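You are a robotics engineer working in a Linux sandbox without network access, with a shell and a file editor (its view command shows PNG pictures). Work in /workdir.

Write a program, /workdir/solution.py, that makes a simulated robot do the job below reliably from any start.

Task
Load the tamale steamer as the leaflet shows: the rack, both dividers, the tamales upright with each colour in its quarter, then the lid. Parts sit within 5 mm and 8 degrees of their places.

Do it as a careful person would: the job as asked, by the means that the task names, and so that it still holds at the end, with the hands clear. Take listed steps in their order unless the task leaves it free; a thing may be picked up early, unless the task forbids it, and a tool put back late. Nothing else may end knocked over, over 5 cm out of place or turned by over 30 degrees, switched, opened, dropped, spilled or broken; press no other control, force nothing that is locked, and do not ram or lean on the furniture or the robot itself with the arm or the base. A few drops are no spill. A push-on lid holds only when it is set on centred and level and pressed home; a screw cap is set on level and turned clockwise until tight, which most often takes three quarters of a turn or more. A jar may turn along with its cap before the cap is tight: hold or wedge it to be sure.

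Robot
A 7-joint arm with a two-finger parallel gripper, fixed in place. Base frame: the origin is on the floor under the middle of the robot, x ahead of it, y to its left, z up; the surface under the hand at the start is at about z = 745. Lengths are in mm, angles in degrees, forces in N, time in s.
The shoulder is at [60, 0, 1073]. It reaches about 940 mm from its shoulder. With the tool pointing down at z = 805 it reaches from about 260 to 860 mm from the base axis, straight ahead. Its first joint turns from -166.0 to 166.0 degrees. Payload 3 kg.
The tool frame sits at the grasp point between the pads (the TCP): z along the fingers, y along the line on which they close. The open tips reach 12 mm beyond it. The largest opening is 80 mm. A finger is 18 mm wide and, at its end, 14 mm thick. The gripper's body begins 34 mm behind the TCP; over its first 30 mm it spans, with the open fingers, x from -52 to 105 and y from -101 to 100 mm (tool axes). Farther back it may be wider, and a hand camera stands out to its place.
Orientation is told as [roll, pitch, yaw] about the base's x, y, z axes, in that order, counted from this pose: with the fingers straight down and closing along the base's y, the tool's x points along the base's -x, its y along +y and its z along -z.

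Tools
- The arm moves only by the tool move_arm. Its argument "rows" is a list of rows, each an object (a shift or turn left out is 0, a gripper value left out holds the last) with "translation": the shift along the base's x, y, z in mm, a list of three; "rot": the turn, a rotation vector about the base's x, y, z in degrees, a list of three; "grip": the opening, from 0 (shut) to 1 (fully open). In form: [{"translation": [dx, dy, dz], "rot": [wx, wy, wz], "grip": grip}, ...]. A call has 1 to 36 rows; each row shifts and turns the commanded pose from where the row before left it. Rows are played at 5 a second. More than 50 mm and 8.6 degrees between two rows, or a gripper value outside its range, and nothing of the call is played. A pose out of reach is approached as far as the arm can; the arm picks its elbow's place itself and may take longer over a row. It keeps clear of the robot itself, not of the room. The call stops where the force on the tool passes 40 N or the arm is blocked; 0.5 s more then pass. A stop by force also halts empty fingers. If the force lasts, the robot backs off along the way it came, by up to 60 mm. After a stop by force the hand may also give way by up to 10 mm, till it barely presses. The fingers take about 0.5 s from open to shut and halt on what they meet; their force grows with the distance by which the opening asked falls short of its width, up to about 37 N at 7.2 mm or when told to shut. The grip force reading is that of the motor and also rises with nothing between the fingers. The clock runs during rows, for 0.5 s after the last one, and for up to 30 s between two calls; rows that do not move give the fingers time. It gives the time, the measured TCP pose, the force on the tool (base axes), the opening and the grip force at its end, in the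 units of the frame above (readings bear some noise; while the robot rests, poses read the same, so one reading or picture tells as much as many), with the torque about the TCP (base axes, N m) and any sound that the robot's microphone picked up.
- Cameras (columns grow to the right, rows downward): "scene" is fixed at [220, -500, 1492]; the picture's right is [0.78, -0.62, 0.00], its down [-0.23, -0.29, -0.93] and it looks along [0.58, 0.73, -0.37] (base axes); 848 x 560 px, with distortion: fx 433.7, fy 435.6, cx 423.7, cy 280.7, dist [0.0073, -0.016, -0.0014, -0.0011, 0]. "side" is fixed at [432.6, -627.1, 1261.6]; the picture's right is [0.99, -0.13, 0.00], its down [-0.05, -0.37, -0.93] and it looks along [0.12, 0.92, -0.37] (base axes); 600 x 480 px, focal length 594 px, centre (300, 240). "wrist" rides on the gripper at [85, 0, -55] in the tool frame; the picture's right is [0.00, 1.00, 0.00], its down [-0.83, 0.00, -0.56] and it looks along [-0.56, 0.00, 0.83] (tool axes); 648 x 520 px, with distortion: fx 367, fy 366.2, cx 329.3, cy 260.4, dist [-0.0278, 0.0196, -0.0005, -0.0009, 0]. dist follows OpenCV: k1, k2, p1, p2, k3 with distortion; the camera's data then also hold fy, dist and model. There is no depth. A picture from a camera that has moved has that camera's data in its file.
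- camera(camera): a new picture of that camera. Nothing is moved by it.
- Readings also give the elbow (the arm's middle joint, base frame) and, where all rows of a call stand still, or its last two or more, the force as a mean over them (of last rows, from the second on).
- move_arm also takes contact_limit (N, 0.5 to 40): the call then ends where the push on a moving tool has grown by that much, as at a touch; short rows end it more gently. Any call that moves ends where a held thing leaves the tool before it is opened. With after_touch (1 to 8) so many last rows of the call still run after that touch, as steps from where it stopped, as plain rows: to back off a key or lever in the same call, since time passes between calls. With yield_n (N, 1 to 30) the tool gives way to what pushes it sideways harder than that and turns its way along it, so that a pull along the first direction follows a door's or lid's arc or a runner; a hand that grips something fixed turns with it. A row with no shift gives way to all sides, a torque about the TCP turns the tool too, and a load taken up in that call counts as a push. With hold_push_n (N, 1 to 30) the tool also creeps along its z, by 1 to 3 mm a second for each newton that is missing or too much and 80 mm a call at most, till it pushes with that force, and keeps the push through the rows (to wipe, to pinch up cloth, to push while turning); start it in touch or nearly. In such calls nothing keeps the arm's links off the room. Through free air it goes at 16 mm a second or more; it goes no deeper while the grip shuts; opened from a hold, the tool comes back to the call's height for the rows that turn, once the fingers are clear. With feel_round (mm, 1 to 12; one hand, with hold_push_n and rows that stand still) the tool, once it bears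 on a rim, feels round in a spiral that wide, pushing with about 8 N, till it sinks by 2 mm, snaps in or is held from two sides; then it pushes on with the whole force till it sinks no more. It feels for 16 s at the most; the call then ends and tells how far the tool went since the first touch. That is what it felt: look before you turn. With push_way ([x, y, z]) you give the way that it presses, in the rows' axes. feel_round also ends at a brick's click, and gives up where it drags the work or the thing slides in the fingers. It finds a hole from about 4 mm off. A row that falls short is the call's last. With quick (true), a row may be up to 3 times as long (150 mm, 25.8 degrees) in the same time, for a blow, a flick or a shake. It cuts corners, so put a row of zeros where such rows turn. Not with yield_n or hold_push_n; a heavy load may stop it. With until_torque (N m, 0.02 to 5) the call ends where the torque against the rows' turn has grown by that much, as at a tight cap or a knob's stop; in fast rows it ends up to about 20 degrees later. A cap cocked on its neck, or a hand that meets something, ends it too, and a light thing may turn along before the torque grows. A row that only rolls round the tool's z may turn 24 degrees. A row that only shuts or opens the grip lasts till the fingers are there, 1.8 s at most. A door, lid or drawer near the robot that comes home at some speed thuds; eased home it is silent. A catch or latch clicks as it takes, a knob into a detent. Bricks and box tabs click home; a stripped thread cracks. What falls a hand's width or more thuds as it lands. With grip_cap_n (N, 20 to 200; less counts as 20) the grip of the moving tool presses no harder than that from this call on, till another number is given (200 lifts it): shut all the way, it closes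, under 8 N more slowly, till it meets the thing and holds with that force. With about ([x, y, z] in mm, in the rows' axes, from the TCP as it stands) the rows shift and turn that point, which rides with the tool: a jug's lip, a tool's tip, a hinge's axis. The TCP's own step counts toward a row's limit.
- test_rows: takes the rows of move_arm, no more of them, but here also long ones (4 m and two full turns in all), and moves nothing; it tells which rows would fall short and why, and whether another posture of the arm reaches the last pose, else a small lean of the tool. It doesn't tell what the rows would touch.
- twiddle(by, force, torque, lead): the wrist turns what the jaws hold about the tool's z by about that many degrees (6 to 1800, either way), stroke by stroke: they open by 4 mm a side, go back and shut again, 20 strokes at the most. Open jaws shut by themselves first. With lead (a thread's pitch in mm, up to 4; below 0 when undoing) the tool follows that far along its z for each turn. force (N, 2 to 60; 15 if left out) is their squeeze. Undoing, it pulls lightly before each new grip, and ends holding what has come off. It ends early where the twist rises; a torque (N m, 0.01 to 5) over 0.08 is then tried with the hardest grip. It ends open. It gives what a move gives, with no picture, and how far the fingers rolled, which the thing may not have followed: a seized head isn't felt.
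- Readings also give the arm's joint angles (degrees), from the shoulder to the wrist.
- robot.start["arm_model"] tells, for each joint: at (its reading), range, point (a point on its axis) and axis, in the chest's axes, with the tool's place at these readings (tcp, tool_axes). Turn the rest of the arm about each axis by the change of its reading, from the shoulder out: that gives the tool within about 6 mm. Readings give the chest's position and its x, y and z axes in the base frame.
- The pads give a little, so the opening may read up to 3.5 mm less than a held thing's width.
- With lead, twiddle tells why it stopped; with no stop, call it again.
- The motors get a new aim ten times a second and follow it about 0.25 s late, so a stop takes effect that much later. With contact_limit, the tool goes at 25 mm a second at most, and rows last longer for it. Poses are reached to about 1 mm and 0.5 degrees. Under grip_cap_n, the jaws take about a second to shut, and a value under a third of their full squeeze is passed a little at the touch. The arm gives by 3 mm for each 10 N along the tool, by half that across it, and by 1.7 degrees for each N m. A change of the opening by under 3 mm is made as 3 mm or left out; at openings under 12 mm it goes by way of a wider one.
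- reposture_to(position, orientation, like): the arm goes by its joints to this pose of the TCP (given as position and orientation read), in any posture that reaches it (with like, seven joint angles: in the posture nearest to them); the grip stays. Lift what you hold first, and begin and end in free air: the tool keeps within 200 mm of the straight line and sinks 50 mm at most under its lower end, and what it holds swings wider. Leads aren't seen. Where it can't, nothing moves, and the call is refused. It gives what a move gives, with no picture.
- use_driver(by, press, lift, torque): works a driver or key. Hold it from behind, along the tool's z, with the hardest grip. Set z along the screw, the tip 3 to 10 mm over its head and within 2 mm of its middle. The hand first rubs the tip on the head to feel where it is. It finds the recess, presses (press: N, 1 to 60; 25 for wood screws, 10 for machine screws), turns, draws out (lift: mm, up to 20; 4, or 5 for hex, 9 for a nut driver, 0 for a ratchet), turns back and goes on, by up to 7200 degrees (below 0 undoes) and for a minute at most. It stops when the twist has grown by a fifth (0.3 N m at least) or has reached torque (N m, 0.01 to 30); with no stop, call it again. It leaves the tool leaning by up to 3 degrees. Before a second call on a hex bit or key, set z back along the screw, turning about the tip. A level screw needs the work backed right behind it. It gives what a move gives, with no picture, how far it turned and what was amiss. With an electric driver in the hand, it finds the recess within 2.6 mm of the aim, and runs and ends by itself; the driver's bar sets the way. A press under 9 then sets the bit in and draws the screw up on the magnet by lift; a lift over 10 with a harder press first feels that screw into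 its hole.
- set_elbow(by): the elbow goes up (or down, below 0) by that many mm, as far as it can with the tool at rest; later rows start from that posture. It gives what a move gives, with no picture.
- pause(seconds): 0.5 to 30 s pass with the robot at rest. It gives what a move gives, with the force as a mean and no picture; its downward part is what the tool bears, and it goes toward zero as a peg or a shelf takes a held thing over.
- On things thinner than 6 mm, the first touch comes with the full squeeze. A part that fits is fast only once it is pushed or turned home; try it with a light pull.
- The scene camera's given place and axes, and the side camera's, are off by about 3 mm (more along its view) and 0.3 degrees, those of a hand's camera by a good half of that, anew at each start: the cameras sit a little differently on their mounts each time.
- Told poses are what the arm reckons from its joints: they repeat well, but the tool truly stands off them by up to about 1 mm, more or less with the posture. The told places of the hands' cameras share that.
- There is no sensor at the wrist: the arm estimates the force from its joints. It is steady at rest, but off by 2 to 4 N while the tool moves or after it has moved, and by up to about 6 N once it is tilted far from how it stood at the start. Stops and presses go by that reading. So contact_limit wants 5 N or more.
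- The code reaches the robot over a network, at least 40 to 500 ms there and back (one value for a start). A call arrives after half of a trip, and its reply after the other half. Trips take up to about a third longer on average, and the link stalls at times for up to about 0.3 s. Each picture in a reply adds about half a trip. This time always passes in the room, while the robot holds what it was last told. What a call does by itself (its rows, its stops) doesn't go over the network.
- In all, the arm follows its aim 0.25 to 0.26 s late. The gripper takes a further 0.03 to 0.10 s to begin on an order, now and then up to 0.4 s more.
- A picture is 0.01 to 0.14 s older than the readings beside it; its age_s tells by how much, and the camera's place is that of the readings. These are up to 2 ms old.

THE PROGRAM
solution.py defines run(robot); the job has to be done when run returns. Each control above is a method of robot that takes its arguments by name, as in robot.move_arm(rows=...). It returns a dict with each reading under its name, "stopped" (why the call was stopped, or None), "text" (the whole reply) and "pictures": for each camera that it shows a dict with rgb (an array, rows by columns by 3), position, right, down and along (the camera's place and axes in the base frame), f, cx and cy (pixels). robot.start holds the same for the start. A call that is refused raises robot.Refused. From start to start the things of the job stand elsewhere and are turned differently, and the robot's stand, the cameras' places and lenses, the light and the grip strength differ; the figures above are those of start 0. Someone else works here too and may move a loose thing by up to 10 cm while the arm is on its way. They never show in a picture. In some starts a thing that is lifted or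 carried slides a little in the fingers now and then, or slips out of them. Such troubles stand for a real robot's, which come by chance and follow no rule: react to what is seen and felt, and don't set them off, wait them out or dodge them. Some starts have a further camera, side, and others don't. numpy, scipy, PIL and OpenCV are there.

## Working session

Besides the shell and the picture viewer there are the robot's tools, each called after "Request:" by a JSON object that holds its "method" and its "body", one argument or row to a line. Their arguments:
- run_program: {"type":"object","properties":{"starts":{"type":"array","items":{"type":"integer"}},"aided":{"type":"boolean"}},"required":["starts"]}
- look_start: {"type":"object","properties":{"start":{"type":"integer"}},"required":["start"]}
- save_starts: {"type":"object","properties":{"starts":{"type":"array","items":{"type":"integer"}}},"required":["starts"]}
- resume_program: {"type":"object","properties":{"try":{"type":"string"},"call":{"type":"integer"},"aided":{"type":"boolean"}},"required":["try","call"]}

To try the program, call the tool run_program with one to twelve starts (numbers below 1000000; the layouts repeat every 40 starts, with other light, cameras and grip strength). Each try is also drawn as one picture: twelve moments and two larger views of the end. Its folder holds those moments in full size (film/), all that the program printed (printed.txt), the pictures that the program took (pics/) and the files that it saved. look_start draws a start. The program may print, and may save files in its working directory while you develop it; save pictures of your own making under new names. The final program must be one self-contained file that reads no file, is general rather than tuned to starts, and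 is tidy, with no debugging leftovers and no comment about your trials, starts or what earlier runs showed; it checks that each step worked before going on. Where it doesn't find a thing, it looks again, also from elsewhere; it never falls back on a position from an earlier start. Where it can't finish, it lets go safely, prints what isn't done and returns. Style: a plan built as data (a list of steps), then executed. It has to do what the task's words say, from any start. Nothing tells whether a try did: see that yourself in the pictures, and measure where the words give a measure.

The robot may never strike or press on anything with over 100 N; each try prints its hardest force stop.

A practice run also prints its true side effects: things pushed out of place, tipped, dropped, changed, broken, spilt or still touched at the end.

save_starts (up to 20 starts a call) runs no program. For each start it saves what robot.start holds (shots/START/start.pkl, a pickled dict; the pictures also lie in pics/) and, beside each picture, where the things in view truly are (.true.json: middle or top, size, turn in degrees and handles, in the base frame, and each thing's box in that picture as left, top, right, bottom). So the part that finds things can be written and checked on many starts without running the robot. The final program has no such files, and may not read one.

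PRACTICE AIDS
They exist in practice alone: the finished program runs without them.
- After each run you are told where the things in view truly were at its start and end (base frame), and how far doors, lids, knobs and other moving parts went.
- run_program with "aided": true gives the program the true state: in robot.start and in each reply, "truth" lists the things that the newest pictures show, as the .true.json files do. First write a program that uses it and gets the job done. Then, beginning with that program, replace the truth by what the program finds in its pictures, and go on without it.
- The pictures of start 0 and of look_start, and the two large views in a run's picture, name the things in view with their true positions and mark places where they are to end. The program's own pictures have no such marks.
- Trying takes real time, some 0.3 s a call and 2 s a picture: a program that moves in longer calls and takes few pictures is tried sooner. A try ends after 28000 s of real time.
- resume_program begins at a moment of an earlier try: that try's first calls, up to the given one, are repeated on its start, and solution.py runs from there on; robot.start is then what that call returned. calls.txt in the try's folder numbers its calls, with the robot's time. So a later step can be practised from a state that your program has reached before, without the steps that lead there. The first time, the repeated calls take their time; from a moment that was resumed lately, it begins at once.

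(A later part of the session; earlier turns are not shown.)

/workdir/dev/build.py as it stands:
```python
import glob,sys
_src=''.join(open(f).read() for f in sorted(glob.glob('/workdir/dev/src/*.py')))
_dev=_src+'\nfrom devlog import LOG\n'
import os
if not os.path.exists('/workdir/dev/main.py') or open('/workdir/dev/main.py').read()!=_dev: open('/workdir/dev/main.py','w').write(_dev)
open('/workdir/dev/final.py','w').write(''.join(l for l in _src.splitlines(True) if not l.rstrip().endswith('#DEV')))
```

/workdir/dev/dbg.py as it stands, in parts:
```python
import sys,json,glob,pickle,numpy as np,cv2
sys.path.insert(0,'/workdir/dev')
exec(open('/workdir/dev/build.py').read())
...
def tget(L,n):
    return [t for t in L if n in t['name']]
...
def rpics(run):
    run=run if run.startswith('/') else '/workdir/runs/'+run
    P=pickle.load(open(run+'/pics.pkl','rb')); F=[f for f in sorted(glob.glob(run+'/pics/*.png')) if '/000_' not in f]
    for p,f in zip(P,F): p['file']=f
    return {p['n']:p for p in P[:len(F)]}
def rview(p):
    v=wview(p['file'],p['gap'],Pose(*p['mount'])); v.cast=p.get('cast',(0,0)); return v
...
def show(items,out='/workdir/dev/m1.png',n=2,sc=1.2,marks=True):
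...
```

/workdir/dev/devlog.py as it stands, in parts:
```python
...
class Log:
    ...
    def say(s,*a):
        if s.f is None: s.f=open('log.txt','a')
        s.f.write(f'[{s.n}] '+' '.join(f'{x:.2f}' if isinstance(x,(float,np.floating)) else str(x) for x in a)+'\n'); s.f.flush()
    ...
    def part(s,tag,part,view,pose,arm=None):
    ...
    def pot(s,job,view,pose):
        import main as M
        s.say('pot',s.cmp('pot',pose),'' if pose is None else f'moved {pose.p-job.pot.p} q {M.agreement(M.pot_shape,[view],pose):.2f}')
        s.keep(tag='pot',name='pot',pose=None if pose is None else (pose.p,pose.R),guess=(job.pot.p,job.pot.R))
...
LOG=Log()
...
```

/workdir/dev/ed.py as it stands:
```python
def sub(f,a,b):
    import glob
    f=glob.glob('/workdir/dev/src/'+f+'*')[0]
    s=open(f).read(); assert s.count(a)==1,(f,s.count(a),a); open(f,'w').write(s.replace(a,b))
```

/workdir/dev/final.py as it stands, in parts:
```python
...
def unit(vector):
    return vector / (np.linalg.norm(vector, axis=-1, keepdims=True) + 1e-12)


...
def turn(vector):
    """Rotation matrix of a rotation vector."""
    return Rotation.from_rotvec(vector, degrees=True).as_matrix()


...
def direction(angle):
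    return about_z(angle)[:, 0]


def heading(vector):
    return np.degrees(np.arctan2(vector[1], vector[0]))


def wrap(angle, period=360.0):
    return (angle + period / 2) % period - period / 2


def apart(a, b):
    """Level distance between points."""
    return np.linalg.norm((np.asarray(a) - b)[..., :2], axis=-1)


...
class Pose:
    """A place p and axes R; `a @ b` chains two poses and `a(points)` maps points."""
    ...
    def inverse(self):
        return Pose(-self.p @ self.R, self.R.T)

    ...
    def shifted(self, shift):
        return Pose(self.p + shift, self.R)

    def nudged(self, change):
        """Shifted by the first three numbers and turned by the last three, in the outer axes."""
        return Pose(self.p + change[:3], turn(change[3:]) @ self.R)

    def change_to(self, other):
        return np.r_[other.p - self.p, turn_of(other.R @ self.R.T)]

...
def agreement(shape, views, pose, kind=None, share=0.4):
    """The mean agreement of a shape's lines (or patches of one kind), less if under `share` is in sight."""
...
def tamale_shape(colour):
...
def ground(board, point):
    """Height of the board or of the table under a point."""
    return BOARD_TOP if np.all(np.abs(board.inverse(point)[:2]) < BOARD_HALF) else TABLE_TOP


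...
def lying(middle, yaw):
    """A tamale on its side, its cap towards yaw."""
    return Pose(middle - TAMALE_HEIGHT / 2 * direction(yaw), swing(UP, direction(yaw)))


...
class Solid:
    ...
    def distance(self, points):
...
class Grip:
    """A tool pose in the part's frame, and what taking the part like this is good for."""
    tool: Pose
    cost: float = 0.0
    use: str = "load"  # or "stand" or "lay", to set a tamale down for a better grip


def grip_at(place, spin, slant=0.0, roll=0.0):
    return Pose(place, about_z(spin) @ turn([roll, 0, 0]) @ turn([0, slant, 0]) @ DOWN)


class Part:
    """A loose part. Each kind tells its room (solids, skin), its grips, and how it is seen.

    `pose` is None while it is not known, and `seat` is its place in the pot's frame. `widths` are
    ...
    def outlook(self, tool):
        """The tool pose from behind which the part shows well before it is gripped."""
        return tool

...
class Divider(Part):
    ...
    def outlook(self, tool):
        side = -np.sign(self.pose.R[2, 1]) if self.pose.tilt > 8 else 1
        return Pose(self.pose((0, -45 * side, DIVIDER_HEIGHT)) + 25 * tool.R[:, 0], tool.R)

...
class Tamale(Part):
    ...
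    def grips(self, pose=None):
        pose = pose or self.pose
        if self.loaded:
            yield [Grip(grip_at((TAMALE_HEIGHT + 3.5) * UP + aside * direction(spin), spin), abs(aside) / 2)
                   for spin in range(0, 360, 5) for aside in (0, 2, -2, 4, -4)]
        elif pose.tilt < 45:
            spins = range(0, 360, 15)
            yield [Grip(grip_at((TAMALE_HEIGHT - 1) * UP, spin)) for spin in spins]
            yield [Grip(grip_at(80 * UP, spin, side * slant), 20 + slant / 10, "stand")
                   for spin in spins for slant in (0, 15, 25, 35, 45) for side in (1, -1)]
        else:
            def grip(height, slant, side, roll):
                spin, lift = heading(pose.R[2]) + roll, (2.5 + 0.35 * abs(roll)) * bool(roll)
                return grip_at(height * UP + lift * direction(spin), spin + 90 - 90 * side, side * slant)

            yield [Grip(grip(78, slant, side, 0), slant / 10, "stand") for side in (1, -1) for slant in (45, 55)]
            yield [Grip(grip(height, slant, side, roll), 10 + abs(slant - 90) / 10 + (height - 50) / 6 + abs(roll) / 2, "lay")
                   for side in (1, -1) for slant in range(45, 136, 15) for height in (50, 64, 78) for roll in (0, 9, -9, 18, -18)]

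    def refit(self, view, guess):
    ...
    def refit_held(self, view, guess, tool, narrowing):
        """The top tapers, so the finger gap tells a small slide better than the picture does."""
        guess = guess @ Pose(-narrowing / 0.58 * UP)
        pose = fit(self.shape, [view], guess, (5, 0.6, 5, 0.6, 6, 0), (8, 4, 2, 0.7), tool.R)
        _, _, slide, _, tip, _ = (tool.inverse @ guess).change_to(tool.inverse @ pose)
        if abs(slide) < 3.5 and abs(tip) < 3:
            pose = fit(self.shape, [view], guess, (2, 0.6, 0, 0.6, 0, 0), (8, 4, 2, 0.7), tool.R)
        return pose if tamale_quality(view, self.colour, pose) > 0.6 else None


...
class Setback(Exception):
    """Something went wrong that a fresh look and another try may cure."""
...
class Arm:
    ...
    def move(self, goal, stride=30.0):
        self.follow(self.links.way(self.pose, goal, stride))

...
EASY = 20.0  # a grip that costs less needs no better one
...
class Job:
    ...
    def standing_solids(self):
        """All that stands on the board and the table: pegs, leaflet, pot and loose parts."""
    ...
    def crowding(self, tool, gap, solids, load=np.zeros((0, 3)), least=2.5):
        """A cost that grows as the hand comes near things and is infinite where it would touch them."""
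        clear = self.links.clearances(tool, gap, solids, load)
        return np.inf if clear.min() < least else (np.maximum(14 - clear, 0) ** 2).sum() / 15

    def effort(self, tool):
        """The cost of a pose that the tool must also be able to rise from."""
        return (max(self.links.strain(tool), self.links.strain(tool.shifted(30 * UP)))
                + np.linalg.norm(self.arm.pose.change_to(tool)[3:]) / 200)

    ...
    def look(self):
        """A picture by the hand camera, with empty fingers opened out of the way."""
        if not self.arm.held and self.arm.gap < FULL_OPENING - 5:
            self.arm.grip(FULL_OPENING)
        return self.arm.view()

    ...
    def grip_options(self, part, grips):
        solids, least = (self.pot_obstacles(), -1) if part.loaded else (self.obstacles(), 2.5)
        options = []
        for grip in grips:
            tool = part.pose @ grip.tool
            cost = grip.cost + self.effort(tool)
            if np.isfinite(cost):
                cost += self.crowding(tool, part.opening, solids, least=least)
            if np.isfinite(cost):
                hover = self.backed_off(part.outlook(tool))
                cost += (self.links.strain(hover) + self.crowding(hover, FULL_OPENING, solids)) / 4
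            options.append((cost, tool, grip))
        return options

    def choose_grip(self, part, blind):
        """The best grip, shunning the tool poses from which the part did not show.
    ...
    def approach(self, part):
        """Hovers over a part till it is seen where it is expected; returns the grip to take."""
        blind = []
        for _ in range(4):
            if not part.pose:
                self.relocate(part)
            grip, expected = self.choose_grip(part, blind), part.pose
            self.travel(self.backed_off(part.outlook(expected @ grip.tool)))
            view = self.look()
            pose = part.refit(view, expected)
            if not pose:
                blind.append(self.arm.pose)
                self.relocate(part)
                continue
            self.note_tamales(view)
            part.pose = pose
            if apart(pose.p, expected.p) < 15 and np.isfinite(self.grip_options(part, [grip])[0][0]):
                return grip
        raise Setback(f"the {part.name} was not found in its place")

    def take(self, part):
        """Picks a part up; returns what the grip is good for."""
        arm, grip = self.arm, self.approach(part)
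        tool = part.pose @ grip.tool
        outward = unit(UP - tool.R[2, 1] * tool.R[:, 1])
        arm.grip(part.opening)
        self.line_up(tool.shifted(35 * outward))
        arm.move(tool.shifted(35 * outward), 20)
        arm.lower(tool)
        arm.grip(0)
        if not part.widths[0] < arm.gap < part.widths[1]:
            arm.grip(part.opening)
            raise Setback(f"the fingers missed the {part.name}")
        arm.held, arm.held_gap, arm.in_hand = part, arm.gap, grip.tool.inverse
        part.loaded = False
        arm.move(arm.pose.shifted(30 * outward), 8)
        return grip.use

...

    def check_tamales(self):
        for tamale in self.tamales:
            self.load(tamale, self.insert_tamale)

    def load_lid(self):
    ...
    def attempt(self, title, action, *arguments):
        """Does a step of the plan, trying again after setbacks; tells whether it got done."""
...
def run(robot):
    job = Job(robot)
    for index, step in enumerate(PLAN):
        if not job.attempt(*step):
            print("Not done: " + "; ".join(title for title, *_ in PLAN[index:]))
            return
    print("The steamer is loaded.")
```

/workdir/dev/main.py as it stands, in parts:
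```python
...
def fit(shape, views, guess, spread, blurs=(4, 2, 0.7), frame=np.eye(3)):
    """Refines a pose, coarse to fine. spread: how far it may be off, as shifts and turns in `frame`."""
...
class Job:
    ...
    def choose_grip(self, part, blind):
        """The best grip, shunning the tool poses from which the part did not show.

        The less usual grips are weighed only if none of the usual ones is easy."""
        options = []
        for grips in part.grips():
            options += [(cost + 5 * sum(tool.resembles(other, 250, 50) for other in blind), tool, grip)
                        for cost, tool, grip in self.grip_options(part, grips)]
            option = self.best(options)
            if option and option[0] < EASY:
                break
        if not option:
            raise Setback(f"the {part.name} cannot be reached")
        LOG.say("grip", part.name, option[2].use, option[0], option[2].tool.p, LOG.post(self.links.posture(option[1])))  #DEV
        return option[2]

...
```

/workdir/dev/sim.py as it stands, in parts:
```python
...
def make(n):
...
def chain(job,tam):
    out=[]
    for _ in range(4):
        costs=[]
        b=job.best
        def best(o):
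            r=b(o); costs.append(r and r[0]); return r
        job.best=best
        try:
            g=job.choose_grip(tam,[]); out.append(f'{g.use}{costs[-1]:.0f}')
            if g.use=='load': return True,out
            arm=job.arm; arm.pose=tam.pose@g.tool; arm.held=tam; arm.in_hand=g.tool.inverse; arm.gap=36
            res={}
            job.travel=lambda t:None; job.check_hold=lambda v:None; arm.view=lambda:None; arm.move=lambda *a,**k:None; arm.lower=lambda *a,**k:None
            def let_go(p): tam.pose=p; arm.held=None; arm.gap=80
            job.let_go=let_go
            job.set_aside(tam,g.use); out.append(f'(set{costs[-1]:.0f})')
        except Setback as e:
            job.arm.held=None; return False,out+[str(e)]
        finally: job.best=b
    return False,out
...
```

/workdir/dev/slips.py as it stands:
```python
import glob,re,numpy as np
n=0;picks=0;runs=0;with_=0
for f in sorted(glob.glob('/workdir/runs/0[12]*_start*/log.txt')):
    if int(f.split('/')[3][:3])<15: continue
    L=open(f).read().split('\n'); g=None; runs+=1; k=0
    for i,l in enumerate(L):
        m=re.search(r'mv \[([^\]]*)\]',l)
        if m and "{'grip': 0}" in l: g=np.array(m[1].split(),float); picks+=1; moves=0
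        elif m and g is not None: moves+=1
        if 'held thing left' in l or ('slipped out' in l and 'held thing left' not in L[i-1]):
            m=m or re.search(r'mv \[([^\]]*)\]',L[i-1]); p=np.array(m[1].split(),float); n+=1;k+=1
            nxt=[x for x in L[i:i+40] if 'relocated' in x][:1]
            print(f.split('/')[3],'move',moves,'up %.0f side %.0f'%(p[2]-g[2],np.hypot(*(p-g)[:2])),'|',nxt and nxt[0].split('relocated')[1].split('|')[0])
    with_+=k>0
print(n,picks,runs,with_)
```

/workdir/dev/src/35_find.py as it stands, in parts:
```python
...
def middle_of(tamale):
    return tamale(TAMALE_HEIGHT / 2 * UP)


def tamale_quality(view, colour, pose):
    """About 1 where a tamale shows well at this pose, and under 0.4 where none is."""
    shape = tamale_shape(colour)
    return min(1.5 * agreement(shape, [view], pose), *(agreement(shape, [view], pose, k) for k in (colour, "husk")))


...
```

```bash
cd /workdir/dev; cat > /tmp/t.py <<'E'
import sys; sys.path.insert(0,'/workdir/dev')
from dbg import *
show([('022_start25',185),('022_start25',209)])
P=rpics('022_start25')
for n in (185,209):
    p=P[n]; v=rview(p); tool=Pose(*p['tool']); g=Pose(*p['fits'][0]['guess']); sh=tamale_shape('pink')
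    print(n,p['gap'],tget(p['truth'],'pink'),middle_of(g))
    for pose in (g,fit(sh,[v],g,(5,.6,5,.6,6,0),(8,4,2,.7),tool.R),fit(sh,[v],g,(2,.6,0,.6,0,0),(8,4,2,.7),tool.R)):
        print(g.change_to(pose),[round(float(agreement(sh,[v],pose,k)),2) for k in (None,'pink','husk')], tamale_quality(v,'pink',pose))
E
python3 /tmp/t.py; sed -n 100,230p src/35_find.py
```

```text
185 29.1 [{'name': 'frozen pink tamale', 'centre': [601.0, -255.0, 804.0], 'size': [38.0, 38.0, 100.0], 'yaw': -90.0, 'tilt': 0, 'foot_top_z': [754.0, 854.0]}, {'name': 'frozen pink tamale', 'centre': [542.0, -35.0, 960.0], 'size': [38.0, 38.0, 100.0], 'yaw': 145.0, 'tilt': 0, 'foot_top_z': [910.0, 1010.0]}] [542.22 -33.91 960.  ]
[0. 0. 0. 0. 0. 0.] [0.22, 0.74, 1.0] 0.3351451368706546
[ 1.36 -1.28 -1.86 -1.68 -0.03 -0.  ] [0.57, 1.0, 0.99] 0.85048882319642
[ 0.24  0.78  0.   -0.53  0.59 -0.  ] [0.41, 0.97, 1.0] 0.6109842684507135
209 29.1 [{'name': 'frozen pink tamale', 'centre': [601.0, -255.0, 804.0], 'size': [38.0, 38.0, 100.0], 'yaw': -90.0, 'tilt': 0, 'foot_top_z': [754.0, 854.0]}, {'name': 'frozen pink tamale', 'centre': [541.0, -34.0, 961.0], 'size': [38.0, 38.0, 100.0], 'yaw': 145.0, 'tilt': 0, 'foot_top_z': [911.0, 1011.0]}] [541.21 -33.66 961.2 ]
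[0. 0. 0. 0. 0. 0.] [0.2, 0.71, 1.0] 0.3020211000910205
[ 0.44 -0.07 -1.63 -1.34  0.34  0.  ] [0.55, 0.99, 0.99] 0.8234052922078928
[-0.14  1.21  0.01 -0.59  0.64  0.  ] [0.41, 0.99, 0.99] 0.6112983623662852


def find_pot(views, near, reach):
    """The pot's pose, turned as nearly like `near` as its two handles allow, or None."""
    guesses = [fit(rim_shape, views, guess, (4, 4, 0, 0, 0, 0), blurs=(2,))
               for guess in search(rim_shape, views, near, reach, 6, keep=2)]
    guesses = [search(pot_shape, views, guess, (0, 0), 1, np.arange(-90, 90, 1.5), blur=2)[0] for guess in guesses]
    return best_fit(pot_shape, views, guesses, (2.5, 2.5, 0, 0, 0, 1.5), 0.4, blurs=(2, 0.7))


def centred_on_rim(view, pot):
    """The pot's pose, shifted till its rim looks the same all the way round."""
    rings = pot([circle(radius, POT_HEIGHT, 120) for radius in np.arange(86, 96.1, 0.5)])

    def crispness(shift):
        light, seen = np.moveaxis(view.sample("light", 0, view.project(rings + shift)), 2, 0)
        return ((np.diff(light, axis=0) @ (seen.min(0) > 0.99)) ** 2).sum()

    shift = np.zeros(3)
    for step in (1, 0.5, 0.25, 0.12):
        shift = max(shift + step * lattice((0, 1, -1), (0, 1, -1), [0]), key=crispness)
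    return pot.shifted(shift)


def squared_up(view, pot):
    """The pot's pose, turned till each handle is its own mirror image in a picture from above."""
    half = lattice(np.arange(16, 38), np.r_[-126:-100, 101:127], [112])

    def lopsided(pose):
        left, right = (view.sample("edges", 1, view.project(pose(half * (side, 1, 1)))[None])[0] for side in (1, -1))
        seen = left[:, 2] * right[:, 2]
        return seen @ np.abs(np.hypot(*left.T[:2]) - np.hypot(*right.T[:2])) / (seen.sum() + 1e-6)

    return min((pot @ Pose(R=about_z(angle)) for angle in sorted(np.arange(-3, 3, 0.1), key=abs)), key=lopsided)


def find_rack(views, near, reach):
    """The rack's pose, or None."""
    for guess in search(rack_shape, views, near.shifted(-3 * UP), reach, 8, keep=4, spacing=60):
        view = max(views, key=lambda view: agreement(rack_shape, [view], guess, "grey") - 1e-3 * apart(view.camera.p, guess.p))
        rack = fit_rack(view, fit(rack_shape, [view], guess, (5, 5, 3, 0, 0, 0)))
        if rack:
            return rack
    return None


def find_lid(views, near, reach):
    guesses = search(lid_shape, views, near, reach, 8, keep=3, spacing=60)
    lid = best_fit(lid_shape, views, guesses, (4, 4, 3, 1.5, 1.5, 0), 0.55)
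    return lid if lid and max(agreement(lid_shape, [view], lid, "dark") for view in views) > 0.5 else None


def find_leaflet(views, board):
    near = board @ Pose((0, 230, -BOARD_THICK))
    guess = search(leaflet_shape, views, near, (240, 100), 16, np.arange(-24, 25, 6))
    return best_fit(leaflet_shape, views, guess, (12, 12, 0, 0, 0, 4), 0.3)


def find_divider(views, near, reach, yaws=(-3, 0, 3), leans=(0,)):
    """The pose of a divider that stands on its lower edge, or None."""
    guesses = [guess for lean in leans for guess in search(
        divider_shape, views, near @ Pose(R=turn([lean, 0, 0])), reach, 3, yaws, blur=2, keep=2, spacing=6)]
    guesses.sort(key=lambda guess: -evidence(divider_shape, views, guess, guess.p[None], guess.R[None], 2)[0])
    spread = (2, 2, 0, 2 * any(leans), 0, 1.2)
    return best_fit(divider_shape, views, guesses[:4], spread, 0.35, blurs=(2, 0.7), frame=near.R)


def lying(middle, yaw):
    """A tamale on its side, its cap towards yaw."""
    return Pose(middle - TAMALE_HEIGHT / 2 * direction(yaw), swing(UP, direction(yaw)))


def middle_of(tamale):
    return tamale(TAMALE_HEIGHT / 2 * UP)


def tamale_quality(view, colour, pose):
    """About 1 where a tamale shows well at this pose, and under 0.4 where none is."""
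    shape = tamale_shape(colour)
    return min(1.5 * agreement(shape, [view], pose), *(agreement(shape, [view], pose, k) for k in (colour, "husk")))


def find_caps(view, colour, pot):
    """The poses of the tamales of one colour that stand in the pot."""
    shape, found = cap_shape(colour), []
    for blob in view.blobs(colour, 60, 15000):
        guess = Pose(view.on_level(blob, pot.p[2] + DECK + TAMALE_HEIGHT)[0] - TAMALE_HEIGHT * UP)
        if apart(guess.p, pot.p) < POT_INSIDE - 8 and agreement(shape, [view], guess, colour) > 0.5:
            pose = best_fit(shape, [view], [guess], (2, 2, 0, 0, 0, 0), 0.35, blurs=(2, 0.7))
            if pose and agreement(shape, [view], pose, colour) > 0.7:
                found.append(pose)
    return found


def find_tamales(view, colour, board, pot):
    """The poses of the tamales of one colour that stand or lie on the board or the table."""
    shape, standing, fallen, blobs = tamale_shape(colour), [], [], []
    for blob in view.blobs(colour, 14, 15000):
        local = board.inverse(view.on_level(blob, board.p[2] + 50)[0])
        in_pot = apart(view.on_level(blob, pot.p[2] + POT_HEIGHT)[0], pot.p) < POT_INSIDE
        if abs(local[0]) < 560 and -330 < local[1] < 420 and not in_pot:
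            blobs.append(blob)
    for blob in blobs:
        height = ground(board, view.on_level(blob, board.p[2] + TAMALE_HEIGHT)[0])
        guess = Pose(view.on_level(blob, height + TAMALE_HEIGHT - 1)[0] - (TAMALE_HEIGHT - 1) * UP)
        if agreement(cap_shape(colour), [view], guess, colour) > 0.6 and tamale_quality(view, colour, guess) > 0.2:
            pose = fit(shape, [view], guess, (2, 2, 0, 0, 0, 0), blurs=(2, 0.7))
            if tamale_quality(view, colour, pose) > 0.4 and agreement(cap_shape(colour), [view], pose) > 0.3:
                standing.append(pose)
    for blob in blobs:
        middle = view.on_level(blob, ground(board, view.on_level(blob, board.p[2] + 25)[0]) + TAMALE_RADIUS)[0]
        scale = view.focal[0] / np.linalg.norm(middle - view.camera.p)
        if any(apart(view.project(pose(np.arange(0, 101, 10)[:, None] * UP)), blob).min() < 24 * scale for pose in standing):
            continue
        guesses = []
        for yaw in range(0, 360, 15):
            facing = unit(np.cross(direction(yaw), np.cross(view.camera.p - middle, direction(yaw))))
            guesses.append(lying(view.on_level(blob, middle[2] + 14 * facing[2])[0] - 14 * facing, yaw))
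        guess = max(guesses, key=lambda g: evidence(shape, [view], g, g.p[None], g.R[None], 2)[0])
        if tamale_quality(view, colour, guess) > 0.25:
            ends = [guess, lying(middle_of(guess), heading(-guess.axis))]
            pose = best_fit(shape, [view], ends, (4, 4, 0, 0, 0, 4), 0.3, blurs=(2, 0.7))
            if pose and tamale_quality(view, colour, pose) > 0.65:
                fallen.append(pose)
    for pose in sorted(fallen, key=lambda pose: -tamale_quality(view, colour, pose)):
        if all(np.linalg.norm(middle_of(pose) - middle_of(other)) > 30 for other in standing):
            standing.append(pose)
    return standing
```

View /workdir/dev/m1.png

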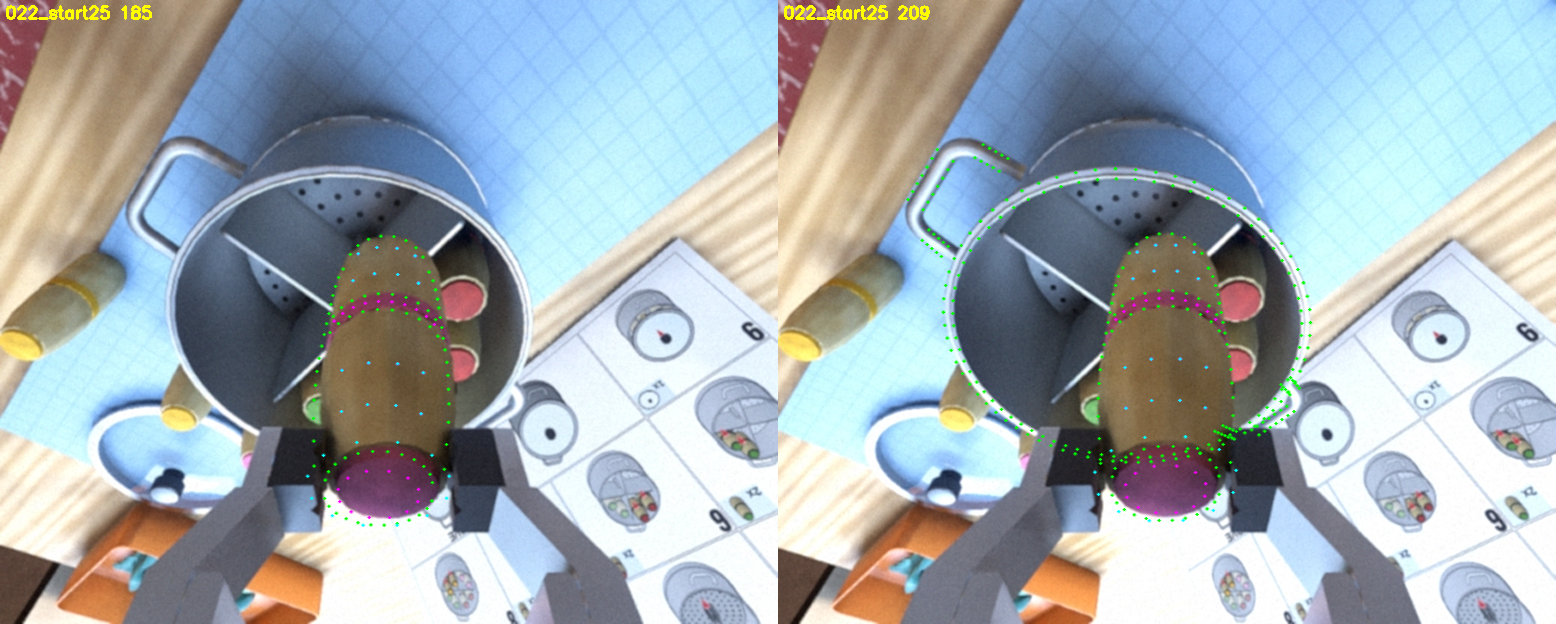

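```bash
cd /workdir/dev; cat > /tmp/e.py <<'E'
import sys,re,glob; sys.path.insert(0,'/workdir/dev')
from ed import sub
sub('45','''        _, _, slide, _, tip, _ = (tool.inverse @ guess).change_to(tool.inverse @ pose)
        if abs(slide) < 3.5 and abs(tip) < 3:
            pose = fit(self.shape, [view], guess, (2, 0.6, 0, 0.6, 0, 0), (8, 4, 2, 0.7), tool.R)
        return pose if tamale_quality(view, self.colour, pose) > 0.6 else None
''','''        if tamale_quality(view, self.colour, pose) < 0.55:
            return None
        _, _, slide, _, tip, _ = (tool.inverse @ guess).change_to(tool.inverse @ pose)
        if abs(slide) < 3.5 and abs(tip) < 3:
            return fit(self.shape, [view], guess, (2, 0.6, 0, 0.6, 0, 0), (8, 4, 2, 0.7), tool.R)
        return pose
''')
E
python3 /tmp/e.py; cat > cover.py <<'E'
from sim import *
rng=np.random.default_rng(int(sys.argv[1])); R=[]
for k in range(int(sys.argv[2])):
    n=rng.integers(40); job=make(n)
    if not job.leaflet: job.leaflet=job.board@Pose((0,230,-9))
    for p in [job.rack,*job.dividers.values()]: p.pose=job.pot; p.loaded=True
    T=[t for t in job.tamales if t.pose]; i=rng.integers(len(T)); tam=T[i]
    for p in T[:i]: p.pose=job.pot; p.loaded=True
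    m0=middle_of(tam.pose); tam.pose=None; S=job.standing_solids()
    while True:
        m=m0+np.r_[rng.normal(0,55,2),0]; m[2]=ground(job.board,m)+19; pose=lying(m,rng.uniform(0,360))
        pts=pose(tam.skin); c=[s.distance(pts).min() for s in S]
        if min(c)>0 and job.board.inverse(m)[1]>-260: break
    tam.pose=pose; ok,out=chain(job,tam)
    print(ok,n,'dist %.0f near %.0f (%d)'%(apart(m,job.links.shoulder),min(c),np.argmin(c)),job.board.inverse(m)[:2].round(),' '.join(out),flush=True)
E
python3 cover.py 1 70 > /tmp/a.txt & python3 cover.py 2 70 > /tmp/b.txt; wait; cat /tmp/a.txt /tmp/b.txt | grep -c True;  cat /tmp/a.txt /tmp/b.txt | grep -v True
```

```text
109
False 25 dist 612 near 16 (9) [163.  52.] the pink tamale cannot be reached
False 0 dist 548 near 29 (6) [113. -95.] the yellow tamale cannot be reached
False 14 dist 563 near 17 (9) [-166.   32.] the green tamale cannot be reached
False 33 dist 436 near 31 (6) [  59. -158.] the yellow tamale cannot be reached
False 18 dist 695 near 6 (6) [ 88. 114.] the yellow tamale cannot be reached
False 29 dist 580 near 19 (5) [177. -36.] the green tamale cannot be reached
False 13 dist 677 near 34 (5) [121. 100.] the yellow tamale cannot be reached
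False 35 dist 878 near 1 (0) [260. 250.] the yellow tamale cannot be reached
False 21 dist 630 near 25 (6) [-102.  152.] the green tamale cannot be reached
False 2 dist 642 near 31 (5) [149.   2.] the pink tamale cannot be reached
False 29 dist 598 near 27 (5) [162. -12.] the green tamale cannot be reached
False 0 dist 927 near 53 (9) [336. 214.] the pink tamale cannot be reached
False 20 dist 522 near 48 (5) [-155.  -10.] the pink tamale cannot be reached
False 28 dist 885 near 62 (3) [-377.  217.] the green tamale cannot be reached
False 12 dist 578 near 4 (5) [ 85. -51.] the yellow tamale cannot be reached
False 19 dist 540 near 5 (11) [-176.    3.] the green tamale cannot be reached
False 14 dist 544 near 11 (5) [-156.   14.] the red tamale cannot be reached
False 38 dist 442 near 14 (13) [154. -87.] the green tamale cannot be reached
False 15 dist 723 near 5 (9) [256.  99.] the pink tamale cannot be reached
False 21 dist 549 near 15 (5) [120.  44.] the yellow tamale cannot be reached
False 36 dist 540 near 31 (5) [-156.   59.] the red tamale cannot be reached
False 4 dist 650 near 39 (5) [-154.   27.] the pink tamale cannot be reached
False 27 dist 919 near 38 (0) [294. 230.] the yellow tamale cannot be reached
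False 25 dist 632 near 11 (5) [-74. 127.] the green tamale cannot be reached
False 37 dist 606 near 44 (8) [168. -33.] the yellow tamale cannot be reached
False 3 dist 563 near 7 (5) [-114.   37.] the green tamale cannot be reached
False 29 dist 736 near 25 (0) [-76. 153.] the green tamale cannot be reached
False 38 dist 590 near 26 (5) [-114.  111.] the red tamale cannot be reached
False 26 dist 881 near 9 (0) [-239.  325.] the red tamale cannot be reached
False 11 dist 883 near 3 (0) [207. 223.] the green tamale cannot be reached
False 32 dist 754 near 35 (5) [128.  89.] the yellow tamale cannot be reached
```

```bash
cd /workdir/dev; cat > cover2.py <<'E'
from sim import *
rng=np.random.default_rng(int(sys.argv[1]))
def variants(pose):
    def grip(height,slant,side,roll,skew=0):
        spin,lift=heading(pose.R[2])+roll,(2.5+0.3*abs(roll))*bool(roll)
        g=grip_at(height*UP+lift*direction(spin),spin+90-90*side,side*slant)
        return Pose(g.p,turn(skew*pose.R[2])@g.R)
    S=range(45,136,15); P=itertools.product
    return dict(foot=[grip(h,s,d,r) for h,s,d,r in P((20,35),S,(1,-1),(0,9,-9,18,-18))],
      flat=[grip(h,s,d,r) for h,s,d,r in P((15,50,85),(30,150),(1,-1),(0,9,-9,18,-18))],
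      roll=[grip(h,s,d,r) for h,s,d,r in P((20,50,78),S,(1,-1),(27,-27))],
      skew25=[grip(h,s,d,r,k) for h,s,d,r,k in P((22,50,78),(45,65,90,115,135),(1,-1),(0,15,-15),(25,-25))],
      skew40=[grip(h,s,d,r,k) for h,s,d,r,k in P((22,50,78),(45,65,90,115,135),(1,-1),(0,15,-15),(40,-40))])
for k in range(int(sys.argv[2])):
    n=rng.integers(40); job=make(n)
    if not job.leaflet: job.leaflet=job.board@Pose((0,230,-9))
    for p in [job.rack,*job.dividers.values()]: p.pose=job.pot; p.loaded=True
    T=[t for t in job.tamales if t.pose]; i=rng.integers(len(T)); tam=T[i]
    for p in T[:i]: p.pose=job.pot; p.loaded=True
    m0=middle_of(tam.pose); tam.pose=None; S=job.standing_solids()
    while True:
        m=m0+np.r_[rng.normal(0,55,2),0]; m[2]=ground(job.board,m)+19; pose=lying(m,rng.uniform(0,360))
        pts=pose(tam.skin); c=[s.distance(pts).min() for s in S]
        if min(c)>0 and job.board.inverse(m)[1]>-260: break
    tam.pose=pose
    try: job.choose_grip(tam,[]); continue
    except Setback: pass
    out=[]
    for name,G in variants(pose).items():
        Tamale.opening=property(lambda s:{'skew25':62,'skew40':76}.get(name,46))
        c0=min(o[0] for o in job.grip_options(tam,[Grip(g) for g in G])); out.append(f'{name} {c0:.0f}')
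    Tamale.opening=property(lambda s:52)
    print(n,'dist %.0f near %.0f (%d)'%(apart(m,job.links.shoulder),min(c),np.argmin(c)),'rel %.0f'%wrap(heading(pose.axis)-heading(m-job.pot.p)),*out,flush=True)
E
python3 cover2.py 1 70 > /tmp/a.txt & python3 cover2.py 2 70 > /tmp/b.txt; wait; cat /tmp/a.txt /tmp/b.txt
```

```text
25 dist 612 near 16 (9) rel -94 foot inf flat inf roll inf skew25 13 skew40 12
0 dist 548 near 29 (6) rel 80 foot inf flat inf roll inf skew25 13 skew40 13
14 dist 563 near 17 (9) rel 59 foot inf flat inf roll inf skew25 inf skew40 inf
33 dist 436 near 31 (6) rel -70 foot inf flat inf roll inf skew25 inf skew40 inf
18 dist 695 near 6 (6) rel -90 foot inf flat inf roll inf skew25 inf skew40 16
29 dist 580 near 19 (5) rel 124 foot 19 flat inf roll inf skew25 23 skew40 inf
13 dist 677 near 34 (5) rel 114 foot 13 flat inf roll inf skew25 9 skew40 10
35 dist 878 near 1 (0) rel -15 foot inf flat inf roll inf skew25 inf skew40 inf
21 dist 630 near 25 (6) rel -160 foot inf flat inf roll inf skew25 inf skew40 inf
2 dist 642 near 31 (5) rel 112 foot inf flat inf roll inf skew25 9 skew40 inf
29 dist 598 near 27 (5) rel -99 foot inf flat inf roll inf skew25 inf skew40 inf
0 dist 927 near 53 (9) rel -179 foot inf flat inf roll inf skew25 inf skew40 inf
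20 dist 522 near 48 (5) rel -99 foot inf flat inf roll inf skew25 13 skew40 10
28 dist 885 near 62 (3) rel -143 foot inf flat inf roll inf skew25 inf skew40 inf
12 dist 578 near 4 (5) rel -102 foot inf flat inf roll inf skew25 inf skew40 inf
19 dist 540 near 5 (11) rel -141 foot inf flat inf roll inf skew25 inf skew40 inf
14 dist 544 near 11 (5) rel 10 foot inf flat inf roll inf skew25 16 skew40 inf
38 dist 442 near 14 (13) rel -149 foot 13 flat inf roll inf skew25 15 skew40 inf
15 dist 723 near 5 (9) rel -20 foot inf flat inf roll inf skew25 inf skew40 24
21 dist 549 near 15 (5) rel 77 foot inf flat inf roll inf skew25 inf skew40 inf
36 dist 540 near 31 (5) rel -160 foot 12 flat inf roll inf skew25 12 skew40 15
4 dist 650 near 39 (5) rel 109 foot 29 flat inf roll inf skew25 18 skew40 inf
27 dist 919 near 38 (0) rel 104 foot inf flat inf roll inf skew25 inf skew40 inf
25 dist 632 near 11 (5) rel 138 foot 15 flat inf roll 21 skew25 23 skew40 inf
37 dist 606 near 44 (8) rel 91 foot inf flat inf roll inf skew25 12 skew40 10
3 dist 563 near 7 (5) rel 99 foot inf flat inf roll inf skew25 inf skew40 inf
29 dist 736 near 25 (0) rel 164 foot 11 flat inf roll inf skew25 10 skew40 inf
38 dist 590 near 26 (5) rel 138 foot 13 flat inf roll inf skew25 13 skew40 15
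26 dist 881 near 9 (0) rel -33 foot inf flat inf roll inf skew25 inf skew40 inf
11 dist 883 near 3 (0) rel 158 foot inf flat inf roll inf skew25 inf skew40 inf
32 dist 754 near 35 (5) rel 69 foot inf flat inf roll inf skew25 inf skew40 18
```

```bash
cd /workdir/dev; cat > /tmp/e.py <<'E'
import sys,re,glob; sys.path.insert(0,'/workdir/dev')
from ed import sub
sub('45','''    use: str = "load"  # or "stand" or "lay", to set a tamale down for a better grip
''','''    use: str = "load"  # or "stand" or "lay", to set a tamale down for a better grip
    skew: float = 0.0  # the fingers come this much askew, and turn the part as they shut

    def on(self, pose):
        """The tool's pose for a part at this pose."""
        return (pose @ self.tool).nudged(np.r_[0, 0, 0, self.skew * UP])

    def opening(self, part):
        return part.opening + 0.55 * abs(self.skew)
''')
sub('45','''            yield [Grip(grip(height, slant, side, roll), 10 + abs(slant - 90) / 10 + (height - 50) / 6 + abs(roll) / 2, "lay")
                   for side in (1, -1) for slant in range(45, 136, 15) for height in (50, 64, 78) for roll in (0, 9, -9, 18, -18)]
''','''            for cost, heights, skews in ((10, (50, 64, 78), (0,)), (40, (25, 50, 78), (0, 20, -20, 38, -38))):
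                choices = itertools.product(heights, range(45, 136, 15), (1, -1), (0, 9, -9, 18, -18), skews)
                yield [Grip(grip(height, slant, side, roll),
                            cost + abs(height - 50) / 6 + abs(slant - 90) / 10 + abs(roll) / 2 + abs(skew) / 3, "lay", skew)
                       for height, slant, side, roll, skew in choices]
''')
sub('60','''            tool = part.pose @ grip.tool
            cost = grip.cost + self.effort(tool)
            if np.isfinite(cost):
                cost += self.crowding(tool, part.opening, solids, least=least)
''','''            tool = grip.on(part.pose)
            cost = grip.cost + self.effort(tool)
            if np.isfinite(cost):
                cost += self.crowding(tool, grip.opening(part), solids, least=least)
''')
sub('60','part.outlook(expected @ grip.tool)','part.outlook(grip.on(expected))')
sub('60','''        tool = part.pose @ grip.tool
        outward = unit(UP - tool.R[2, 1] * tool.R[:, 1])
        arm.grip(part.opening)
''','''        tool = grip.on(part.pose)
        outward = unit(UP - tool.R[2, 1] * tool.R[:, 1])
        arm.grip(grip.opening(part))
''')
sub('60','''            arm.grip(part.opening)
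            raise Setback(f"the fingers missed''','''            arm.grip(grip.opening(part))
            raise Setback(f"the fingers missed''')
sub('60','''        part.loaded = False
        arm.move(arm.pose.shifted(30 * outward), 8)
''','''        part.pose, part.loaded = tool @ arm.in_hand, False
        arm.move(arm.pose.shifted(30 * outward), 8)
''')
sub('60','''        LOG.say("grip", part.name, option[2].use, option[0],''','''        LOG.say("grip", part.name, option[2].use, option[2].skew, option[0],''')
sub('60','''    def check_tamales(self):
        for tamale in self.tamales:
''','''    def check_tamales(self):
        """Checks each tamale once more, and loads any that had to wait for room to be taken."""
        for tamale in self.tamales:
''')
sub('60','''        if not job.attempt(*step):
''','''        if not job.attempt(*step) and step[1] is not Job.load_tamale:
''')
E
python3 /tmp/e.py; sed -i 's/arm.pose=tam.pose@g.tool/arm.pose=g.on(tam.pose)/' sim.py;  python3 cover.py 1 70 > /tmp/a.txt & python3 cover.py 2 70 > /tmp/b.txt; wait; cat /tmp/a.txt /tmp/b.txt | grep -c True;  cat /tmp/a.txt /tmp/b.txt | grep -v True; cat src/20_vision.py
```

```text
128
False 14 dist 563 near 17 (9) [-166.   32.] the green tamale cannot be reached
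False 35 dist 878 near 1 (0) [260. 250.] the yellow tamale cannot be reached
False 29 dist 598 near 27 (5) [162. -12.] the green tamale cannot be reached
False 0 dist 927 near 53 (9) [336. 214.] the pink tamale cannot be reached
False 28 dist 885 near 62 (3) [-377.  217.] the green tamale cannot be reached
False 12 dist 578 near 4 (5) [ 85. -51.] the yellow tamale cannot be reached
False 15 dist 723 near 5 (9) [256.  99.] the pink tamale cannot be reached
False 21 dist 549 near 15 (5) [120.  44.] the yellow tamale cannot be reached
False 27 dist 919 near 38 (0) [294. 230.] the yellow tamale cannot be reached
False 3 dist 563 near 7 (5) [-114.   37.] the green tamale cannot be reached
False 26 dist 881 near 9 (0) [-239.  325.] the red tamale cannot be reached
False 11 dist 883 near 3 (0) [207. 223.] the green tamale cannot be reached
# ---------------------------------------------------------------- pictures

# Regions in the plane of log(red / green) and log(blue / green).
HUES = {
    "green": ((-0.02, -0.58), (-0.02, -2.5), (-2.5, -2.5), (-2.5, -0.2), (-0.3, -0.2)),
    "red": ((0.46, -0.02), (0.56, 0.11), (0.72, 0.14), (2.5, 0.3), (2.5, -1.2), (0.66, -0.7), (0.45, -0.35)),
    "pink": ((0.28, 0.06), (0.47, 0.02), (0.56, 0.12), (0.72, 0.15), (2.5, 0.4), (2.5, 1.5), (0.22, 1.5)),
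    "yellow": ((0.02, -0.58), (0.27, -0.68), (0.58, -0.95), (1.0, -2.9), (0.02, -2.9)),
    "husk": ((-0.16, -0.17), (0.03, -0.07), (0.46, -0.52), (0.36, -0.7), (0.0, -0.53)),
    "blue": ((-0.55, 0.1), (-0.12, 0.1), (-0.12, 0.5), (-0.55, 0.5)),
    "grey": ((-0.12, -0.14), (0.14, -0.14), (0.14, 0.16), (-0.12, 0.16)),
}
BOARD_HUE = (-0.23, 0.23)


def blurred(image, sigma):
    return cv2.GaussianBlur(image, (0, 0), sigma) if sigma else image


class View:
    """A picture, its camera, and the feature maps that shapes are matched against."""

    def __init__(self, picture, hidden=(), mount=Pose(), cast=(0, 0)):
        self.rgb = np.asarray(picture["rgb"], np.float32)
        left, _, right = np.linalg.svd(np.array([picture[k] for k in ("right", "down", "along")], float).T)
        self.told = Pose(picture["position"], left @ right)
        self.camera = self.told @ mount
        self.focal = np.array([picture["f"], picture.get("fy", picture["f"])], float)
        self.centre = np.array([picture["cx"], picture["cy"]], float)
        self.lens = np.array(picture.get("dist", np.zeros(5)), float)
        self.cast, self.maps = cast, {}
        self.open = np.ones(self.rgb.shape[:2], np.float32)
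        for corners in hidden:
            cv2.fillConvexPoly(self.open, cv2.convexHull(self.project(corners).astype(np.int32)), 0)
        self.open = cv2.erode(self.open, np.ones((7, 7)), borderValue=0)

    def project(self, points, camera=None):
        camera = camera or self.camera
        local = (points - camera.p) @ camera.R
        depth = np.maximum(local[..., 2], 1.0)
        x, y = (np.clip(local[..., i] / depth, -2, 2) for i in (0, 1))
        k1, k2, p1, p2, _ = self.lens
        r2 = np.minimum(x * x + y * y, 1.6)
        gain = 1 + r2 * (k1 + r2 * k2) + 2 * (p1 * y + p2 * x)
        return np.stack([x * gain + p2 * r2, y * gain + p1 * r2], -1) * self.focal + self.centre

    def on_level(self, pixels, height):
        """Where the rays through the pixels meet a level plane."""
        flat = ((np.reshape(pixels, (-1, 1, 2)) - self.centre) / self.focal).astype(float)
        flat = cv2.undistortPoints(flat, np.eye(3), self.lens)[:, 0]
        rays = np.c_[flat, np.ones(len(flat))] @ self.camera.R.T
        return self.camera.p + rays * (height - self.camera.p[2]) / np.minimum(rays[:, 2:], -1e-3)

    def map(self, name, blur=0):
        """A feature map; its last channel tells where the picture is free of the fingers."""
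        if (name, blur) not in self.maps:
            if blur:
                layers = blurred(self.map(name)[..., :-1], blur) * (np.hypot(1, blur) if name == "edges" else 1)
            else:
                layers = self._hue(name) if name in HUES else getattr(self, "_" + name)()
            self.maps[name, blur] = (np.dstack([layers, self.open]) * self.open[..., None]).astype(np.float32)
        return self.maps[name, blur]

    def sample(self, name, blur, pixels):
        pixels = pixels.astype(np.float32)
        return cv2.remap(self.map(name, blur), pixels[..., 0], pixels[..., 1], cv2.INTER_LINEAR)

    def _edges(self):
        """Crests of the colour gradient, each as a vector at twice the gradient's angle."""
        image = blurred(np.log(self.rgb + 20), 0.7)
        gx, gy = (cv2.Sobel(image, cv2.CV_32F, dx, 1 - dx, scale=1 / 8) for dx in (1, 0))
        doubled = np.dstack([(gx * gx - gy * gy).sum(2), (2 * gx * gy).sum(2)])
        strength = np.linalg.norm(doubled, axis=2) ** 0.5
        around = blurred(strength, 2.2)
        crest = 2.0 * np.maximum(strength - around, 0) / (around + 0.03)
        return unit(doubled) * np.minimum(crest, 1.5)[..., None]

    def _light(self):
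        return np.log(blurred(self.rgb, 0.6) + 20).mean(2)

    def _dark(self):
        grey = blurred(self.rgb.mean(2), 0.7)
        return np.clip(3.0 - 4.0 * grey / np.median(grey), 0, 1)

    def _hue(self, name):
        region = np.zeros((600, 600), np.float32)
        cv2.fillPoly(region, [np.round(300 + 100 * np.array(HUES[name])).astype(np.int32)], 1)
        return cv2.remap(blurred(region, 2.5), (300 + 100 * self.hues()).astype(np.float32), None, cv2.INTER_LINEAR)

    def hues(self):
        levels = np.log(blurred(self.rgb, 0.6) + 4)
        return levels[..., ::2] - levels[..., 1:2] - self.cast

    def blobs(self, name, smallest, largest):
        """The middles of the patches of a hue."""
        _, _, stats, middles = cv2.connectedComponentsWithStats((self.map(name)[..., 0] > 0.5).astype(np.uint8))
        return middles[(stats[:, 4] >= smallest) & (stats[:, 4] <= largest)]


# ---------------------------------------------------------------- matching shapes to pictures
# A shape is a function of the eye's place in the part's frame. It lists what should be seen from
# there: Lines (edge points with their directions) and Patches (points on a feature map).

@dataclass
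class Lines:
    points: np.ndarray
    along: np.ndarray
    weight: float = 1.0


@dataclass
class Patch:
    name: str
    points: np.ndarray
    weight: float = 1.0


def circle(radius, height, count, middle=0.0, span=360.0):
    angles = np.radians(middle + span * ((np.arange(count) + 0.5) / count - 0.5))
    return np.c_[radius * np.cos(angles), radius * np.sin(angles), np.full(count, float(height))]


def arc(*arguments, **keywords):
    points = circle(*arguments, **keywords)
    return Lines(points, unit(np.cross(UP, points)))


def polyline(corners, step):
    corners = np.array(corners, float)
    points, along = [], []
    for a, b in zip(corners, corners[1:]):
        count = max(1, round(np.linalg.norm(b - a) / step))
        points += [a + (b - a) * (i + 0.5) / count for i in range(count)]
        along += [unit(b - a)] * count
    return Lines(np.array(points), np.array(along))


def flanks(profile, eye, step):
    """The two outlines of a turned body, given as (height, radius) pairs."""
    lines = []
    for side in (1, -1):
        corners = []
        for height, radius in profile:
            away = np.degrees(np.arccos(min(0.95, radius / (np.hypot(*eye[:2]) + 1e-6))))
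            corners.append(radius * direction(heading(eye) + side * away) + height * UP)
        lines.append(polyline(corners, step))
    return lines


def responses(view, features, places, axes, blur):
    """For each feature and pose: how well each of its points agrees (0 to 1), and if it is in sight."""
    lines = [f for f in features if isinstance(f, Lines)]
    if lines:
        lines = [Lines(np.concatenate([f.points for f in lines]), np.concatenate([f.along for f in lines]))]
    for feature in lines + [f for f in features if isinstance(f, Patch)]:
        points = feature.points @ axes.transpose(0, 2, 1) + places[:, None]
        pixels = view.project(points)
        if isinstance(feature, Lines):
            dx, dy = np.moveaxis(unit(view.project(points + feature.along @ axes.transpose(0, 2, 1)) - pixels), 2, 0)
            value = view.sample("edges", blur, pixels)
            yield feature, np.maximum(value[..., 0] * (dy * dy - dx * dx) - value[..., 1] * 2 * dx * dy, 0), value[..., 2]
        else:
            value = view.sample(feature.name, blur, pixels)
            yield feature, value[..., 0], value[..., 1]


def evidence(shape, views, guess, places, axes, blur):
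    """How strongly the pictures speak for each of many poses near a guess."""
    total = np.zeros(len(places))
    for view in views:
        for feature, agrees, seen in responses(view, shape(guess.inverse(view.camera.p)), places, axes, blur):
            total += feature.weight * (agrees - 0.2 * seen * (feature.weight > 0)).sum(1)
    return total


def agreement(shape, views, pose, kind=None, share=0.4):
    """The mean agreement of a shape's lines (or patches of one kind), less if under `share` is in sight."""
    found = expected = count = 0.0
    for view in views:
        features = [f for f in shape(pose.inverse(view.camera.p)) if getattr(f, "name", None) == kind and f.weight > 0]
        for _, agrees, seen in responses(view, features, pose.p[None], pose.R[None], 0.7):
            found, expected, count = found + agrees.sum(), expected + seen.sum(), count + seen.size
    return found / max(expected, share * count / len(views), 1.0)


def fit(shape, views, guess, spread, blurs=(4, 2, 0.7), frame=np.eye(3)):
    """Refines a pose, coarse to fine. spread: how far it may be off, as shifts and turns in `frame`."""
    random = np.random.default_rng(0)
    spread = np.array(spread, float)
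    best, scatter = np.zeros(6), np.eye(6)

    def changes(trials):
        return (trials[:, :3] * spread[:3]) @ frame.T, (trials[:, 3:] * spread[3:]) @ frame.T

    for blur in blurs:
        current = guess.nudged(np.concatenate(changes(best[None]), 1)[0])
        for _ in range(6):
            trials = best + random.standard_normal((160, 6)) @ np.linalg.cholesky(scatter).T
            trials[0] = best
            shifts, turns = changes(trials)
            score = evidence(shape, views, current, guess.p + shifts, turn(turns) @ guess.R, blur)
            elite = trials[np.argsort(0.25 * (trials ** 2) @ (spread > 0) - score)[:16]]
            scatter = 0.25 * scatter + 0.75 * (elite - best).T @ (elite - best) / len(elite) + 1e-6 * np.eye(6)
            best = elite[:8].mean(0)
        scatter = scatter * 4 + 0.003 * np.eye(6)
    return guess.nudged(np.concatenate(changes(best[None]), 1)[0])


def search(shape, views, guess, reach, step, yaws=(0,), blur=4, keep=1, spacing=30):
    """The best level poses on a grid round a guess; reach is along the guess's own x and y."""
    x, y = np.meshgrid(*(np.arange(-r, r + 1e-6, step) for r in reach))
    places = guess(np.c_[x.ravel(), y.ravel(), np.zeros(x.size)])
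    scores = np.zeros((len(yaws), len(places)))
    for row, yaw in zip(scores, yaws):
        turned = Pose(guess.p, about_z(yaw) @ guess.R)
        for start in range(0, len(places), 4000):
            row[start:start + 4000] = evidence(shape, views, turned, places[start:start + 4000], turned.R[None], blur)
    found = []
    for _ in range(keep):
        i, j = np.unravel_index(scores.argmax(), scores.shape)
        found.append(Pose(places[j], about_z(yaws[i]) @ guess.R))
        scores[:, apart(places, places[j]) < spacing] = -np.inf
    return found
```

```bash
cd /workdir/dev; cat > src/05_header.py <<'E'
"""Loads the tamale steamer as its leaflet shows: rack, dividers, tamales, lid.

The parts are found by matching their shapes to the hand camera's pictures. Each part is looked at
just before it is gripped, measured in the fingers above the pot, lowered by touch and inspected in
its place. A tamale that lies, or stands too far off, is first stood up on a free spot. After a
setback the hand is emptied and the step starts again with a fresh look. The plan is at the end.
"""
E
cat build.py; python3 build.py; head -20 final.py
```

```text
import glob,sys
_src=''.join(open(f).read() for f in sorted(glob.glob('/workdir/dev/src/*.py')))
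_dev=_src+'\nfrom devlog import LOG\n'
import os
if not os.path.exists('/workdir/dev/main.py') or open('/workdir/dev/main.py').read()!=_dev: open('/workdir/dev/main.py','w').write(_dev)
open('/workdir/dev/final.py','w').write(''.join(l for l in _src.splitlines(True) if not l.rstrip().endswith('#DEV')))
"""Loads the tamale steamer as its leaflet shows: rack, dividers, tamales, lid.

The parts are found by matching their shapes to the hand camera's pictures. Each part is looked at
just before it is gripped, measured in the fingers above the pot, lowered by touch and inspected in
its place. A tamale that lies, or stands too far off, is first stood up on a free spot. After a
setback the hand is emptied and the step starts again with a fresh look. The plan is at the end.
"""
import contextlib
import itertools
from dataclasses import dataclass

import cv2
import numpy as np
from scipy.optimize import least_squares
from scipy.spatial import cKDTree
from scipy.spatial.transform import Rotation

# ---------------------------------------------------------------- geometry
# Lengths are in mm, angles in degrees. A part's own frame lies in the middle of its foot, z up.
```

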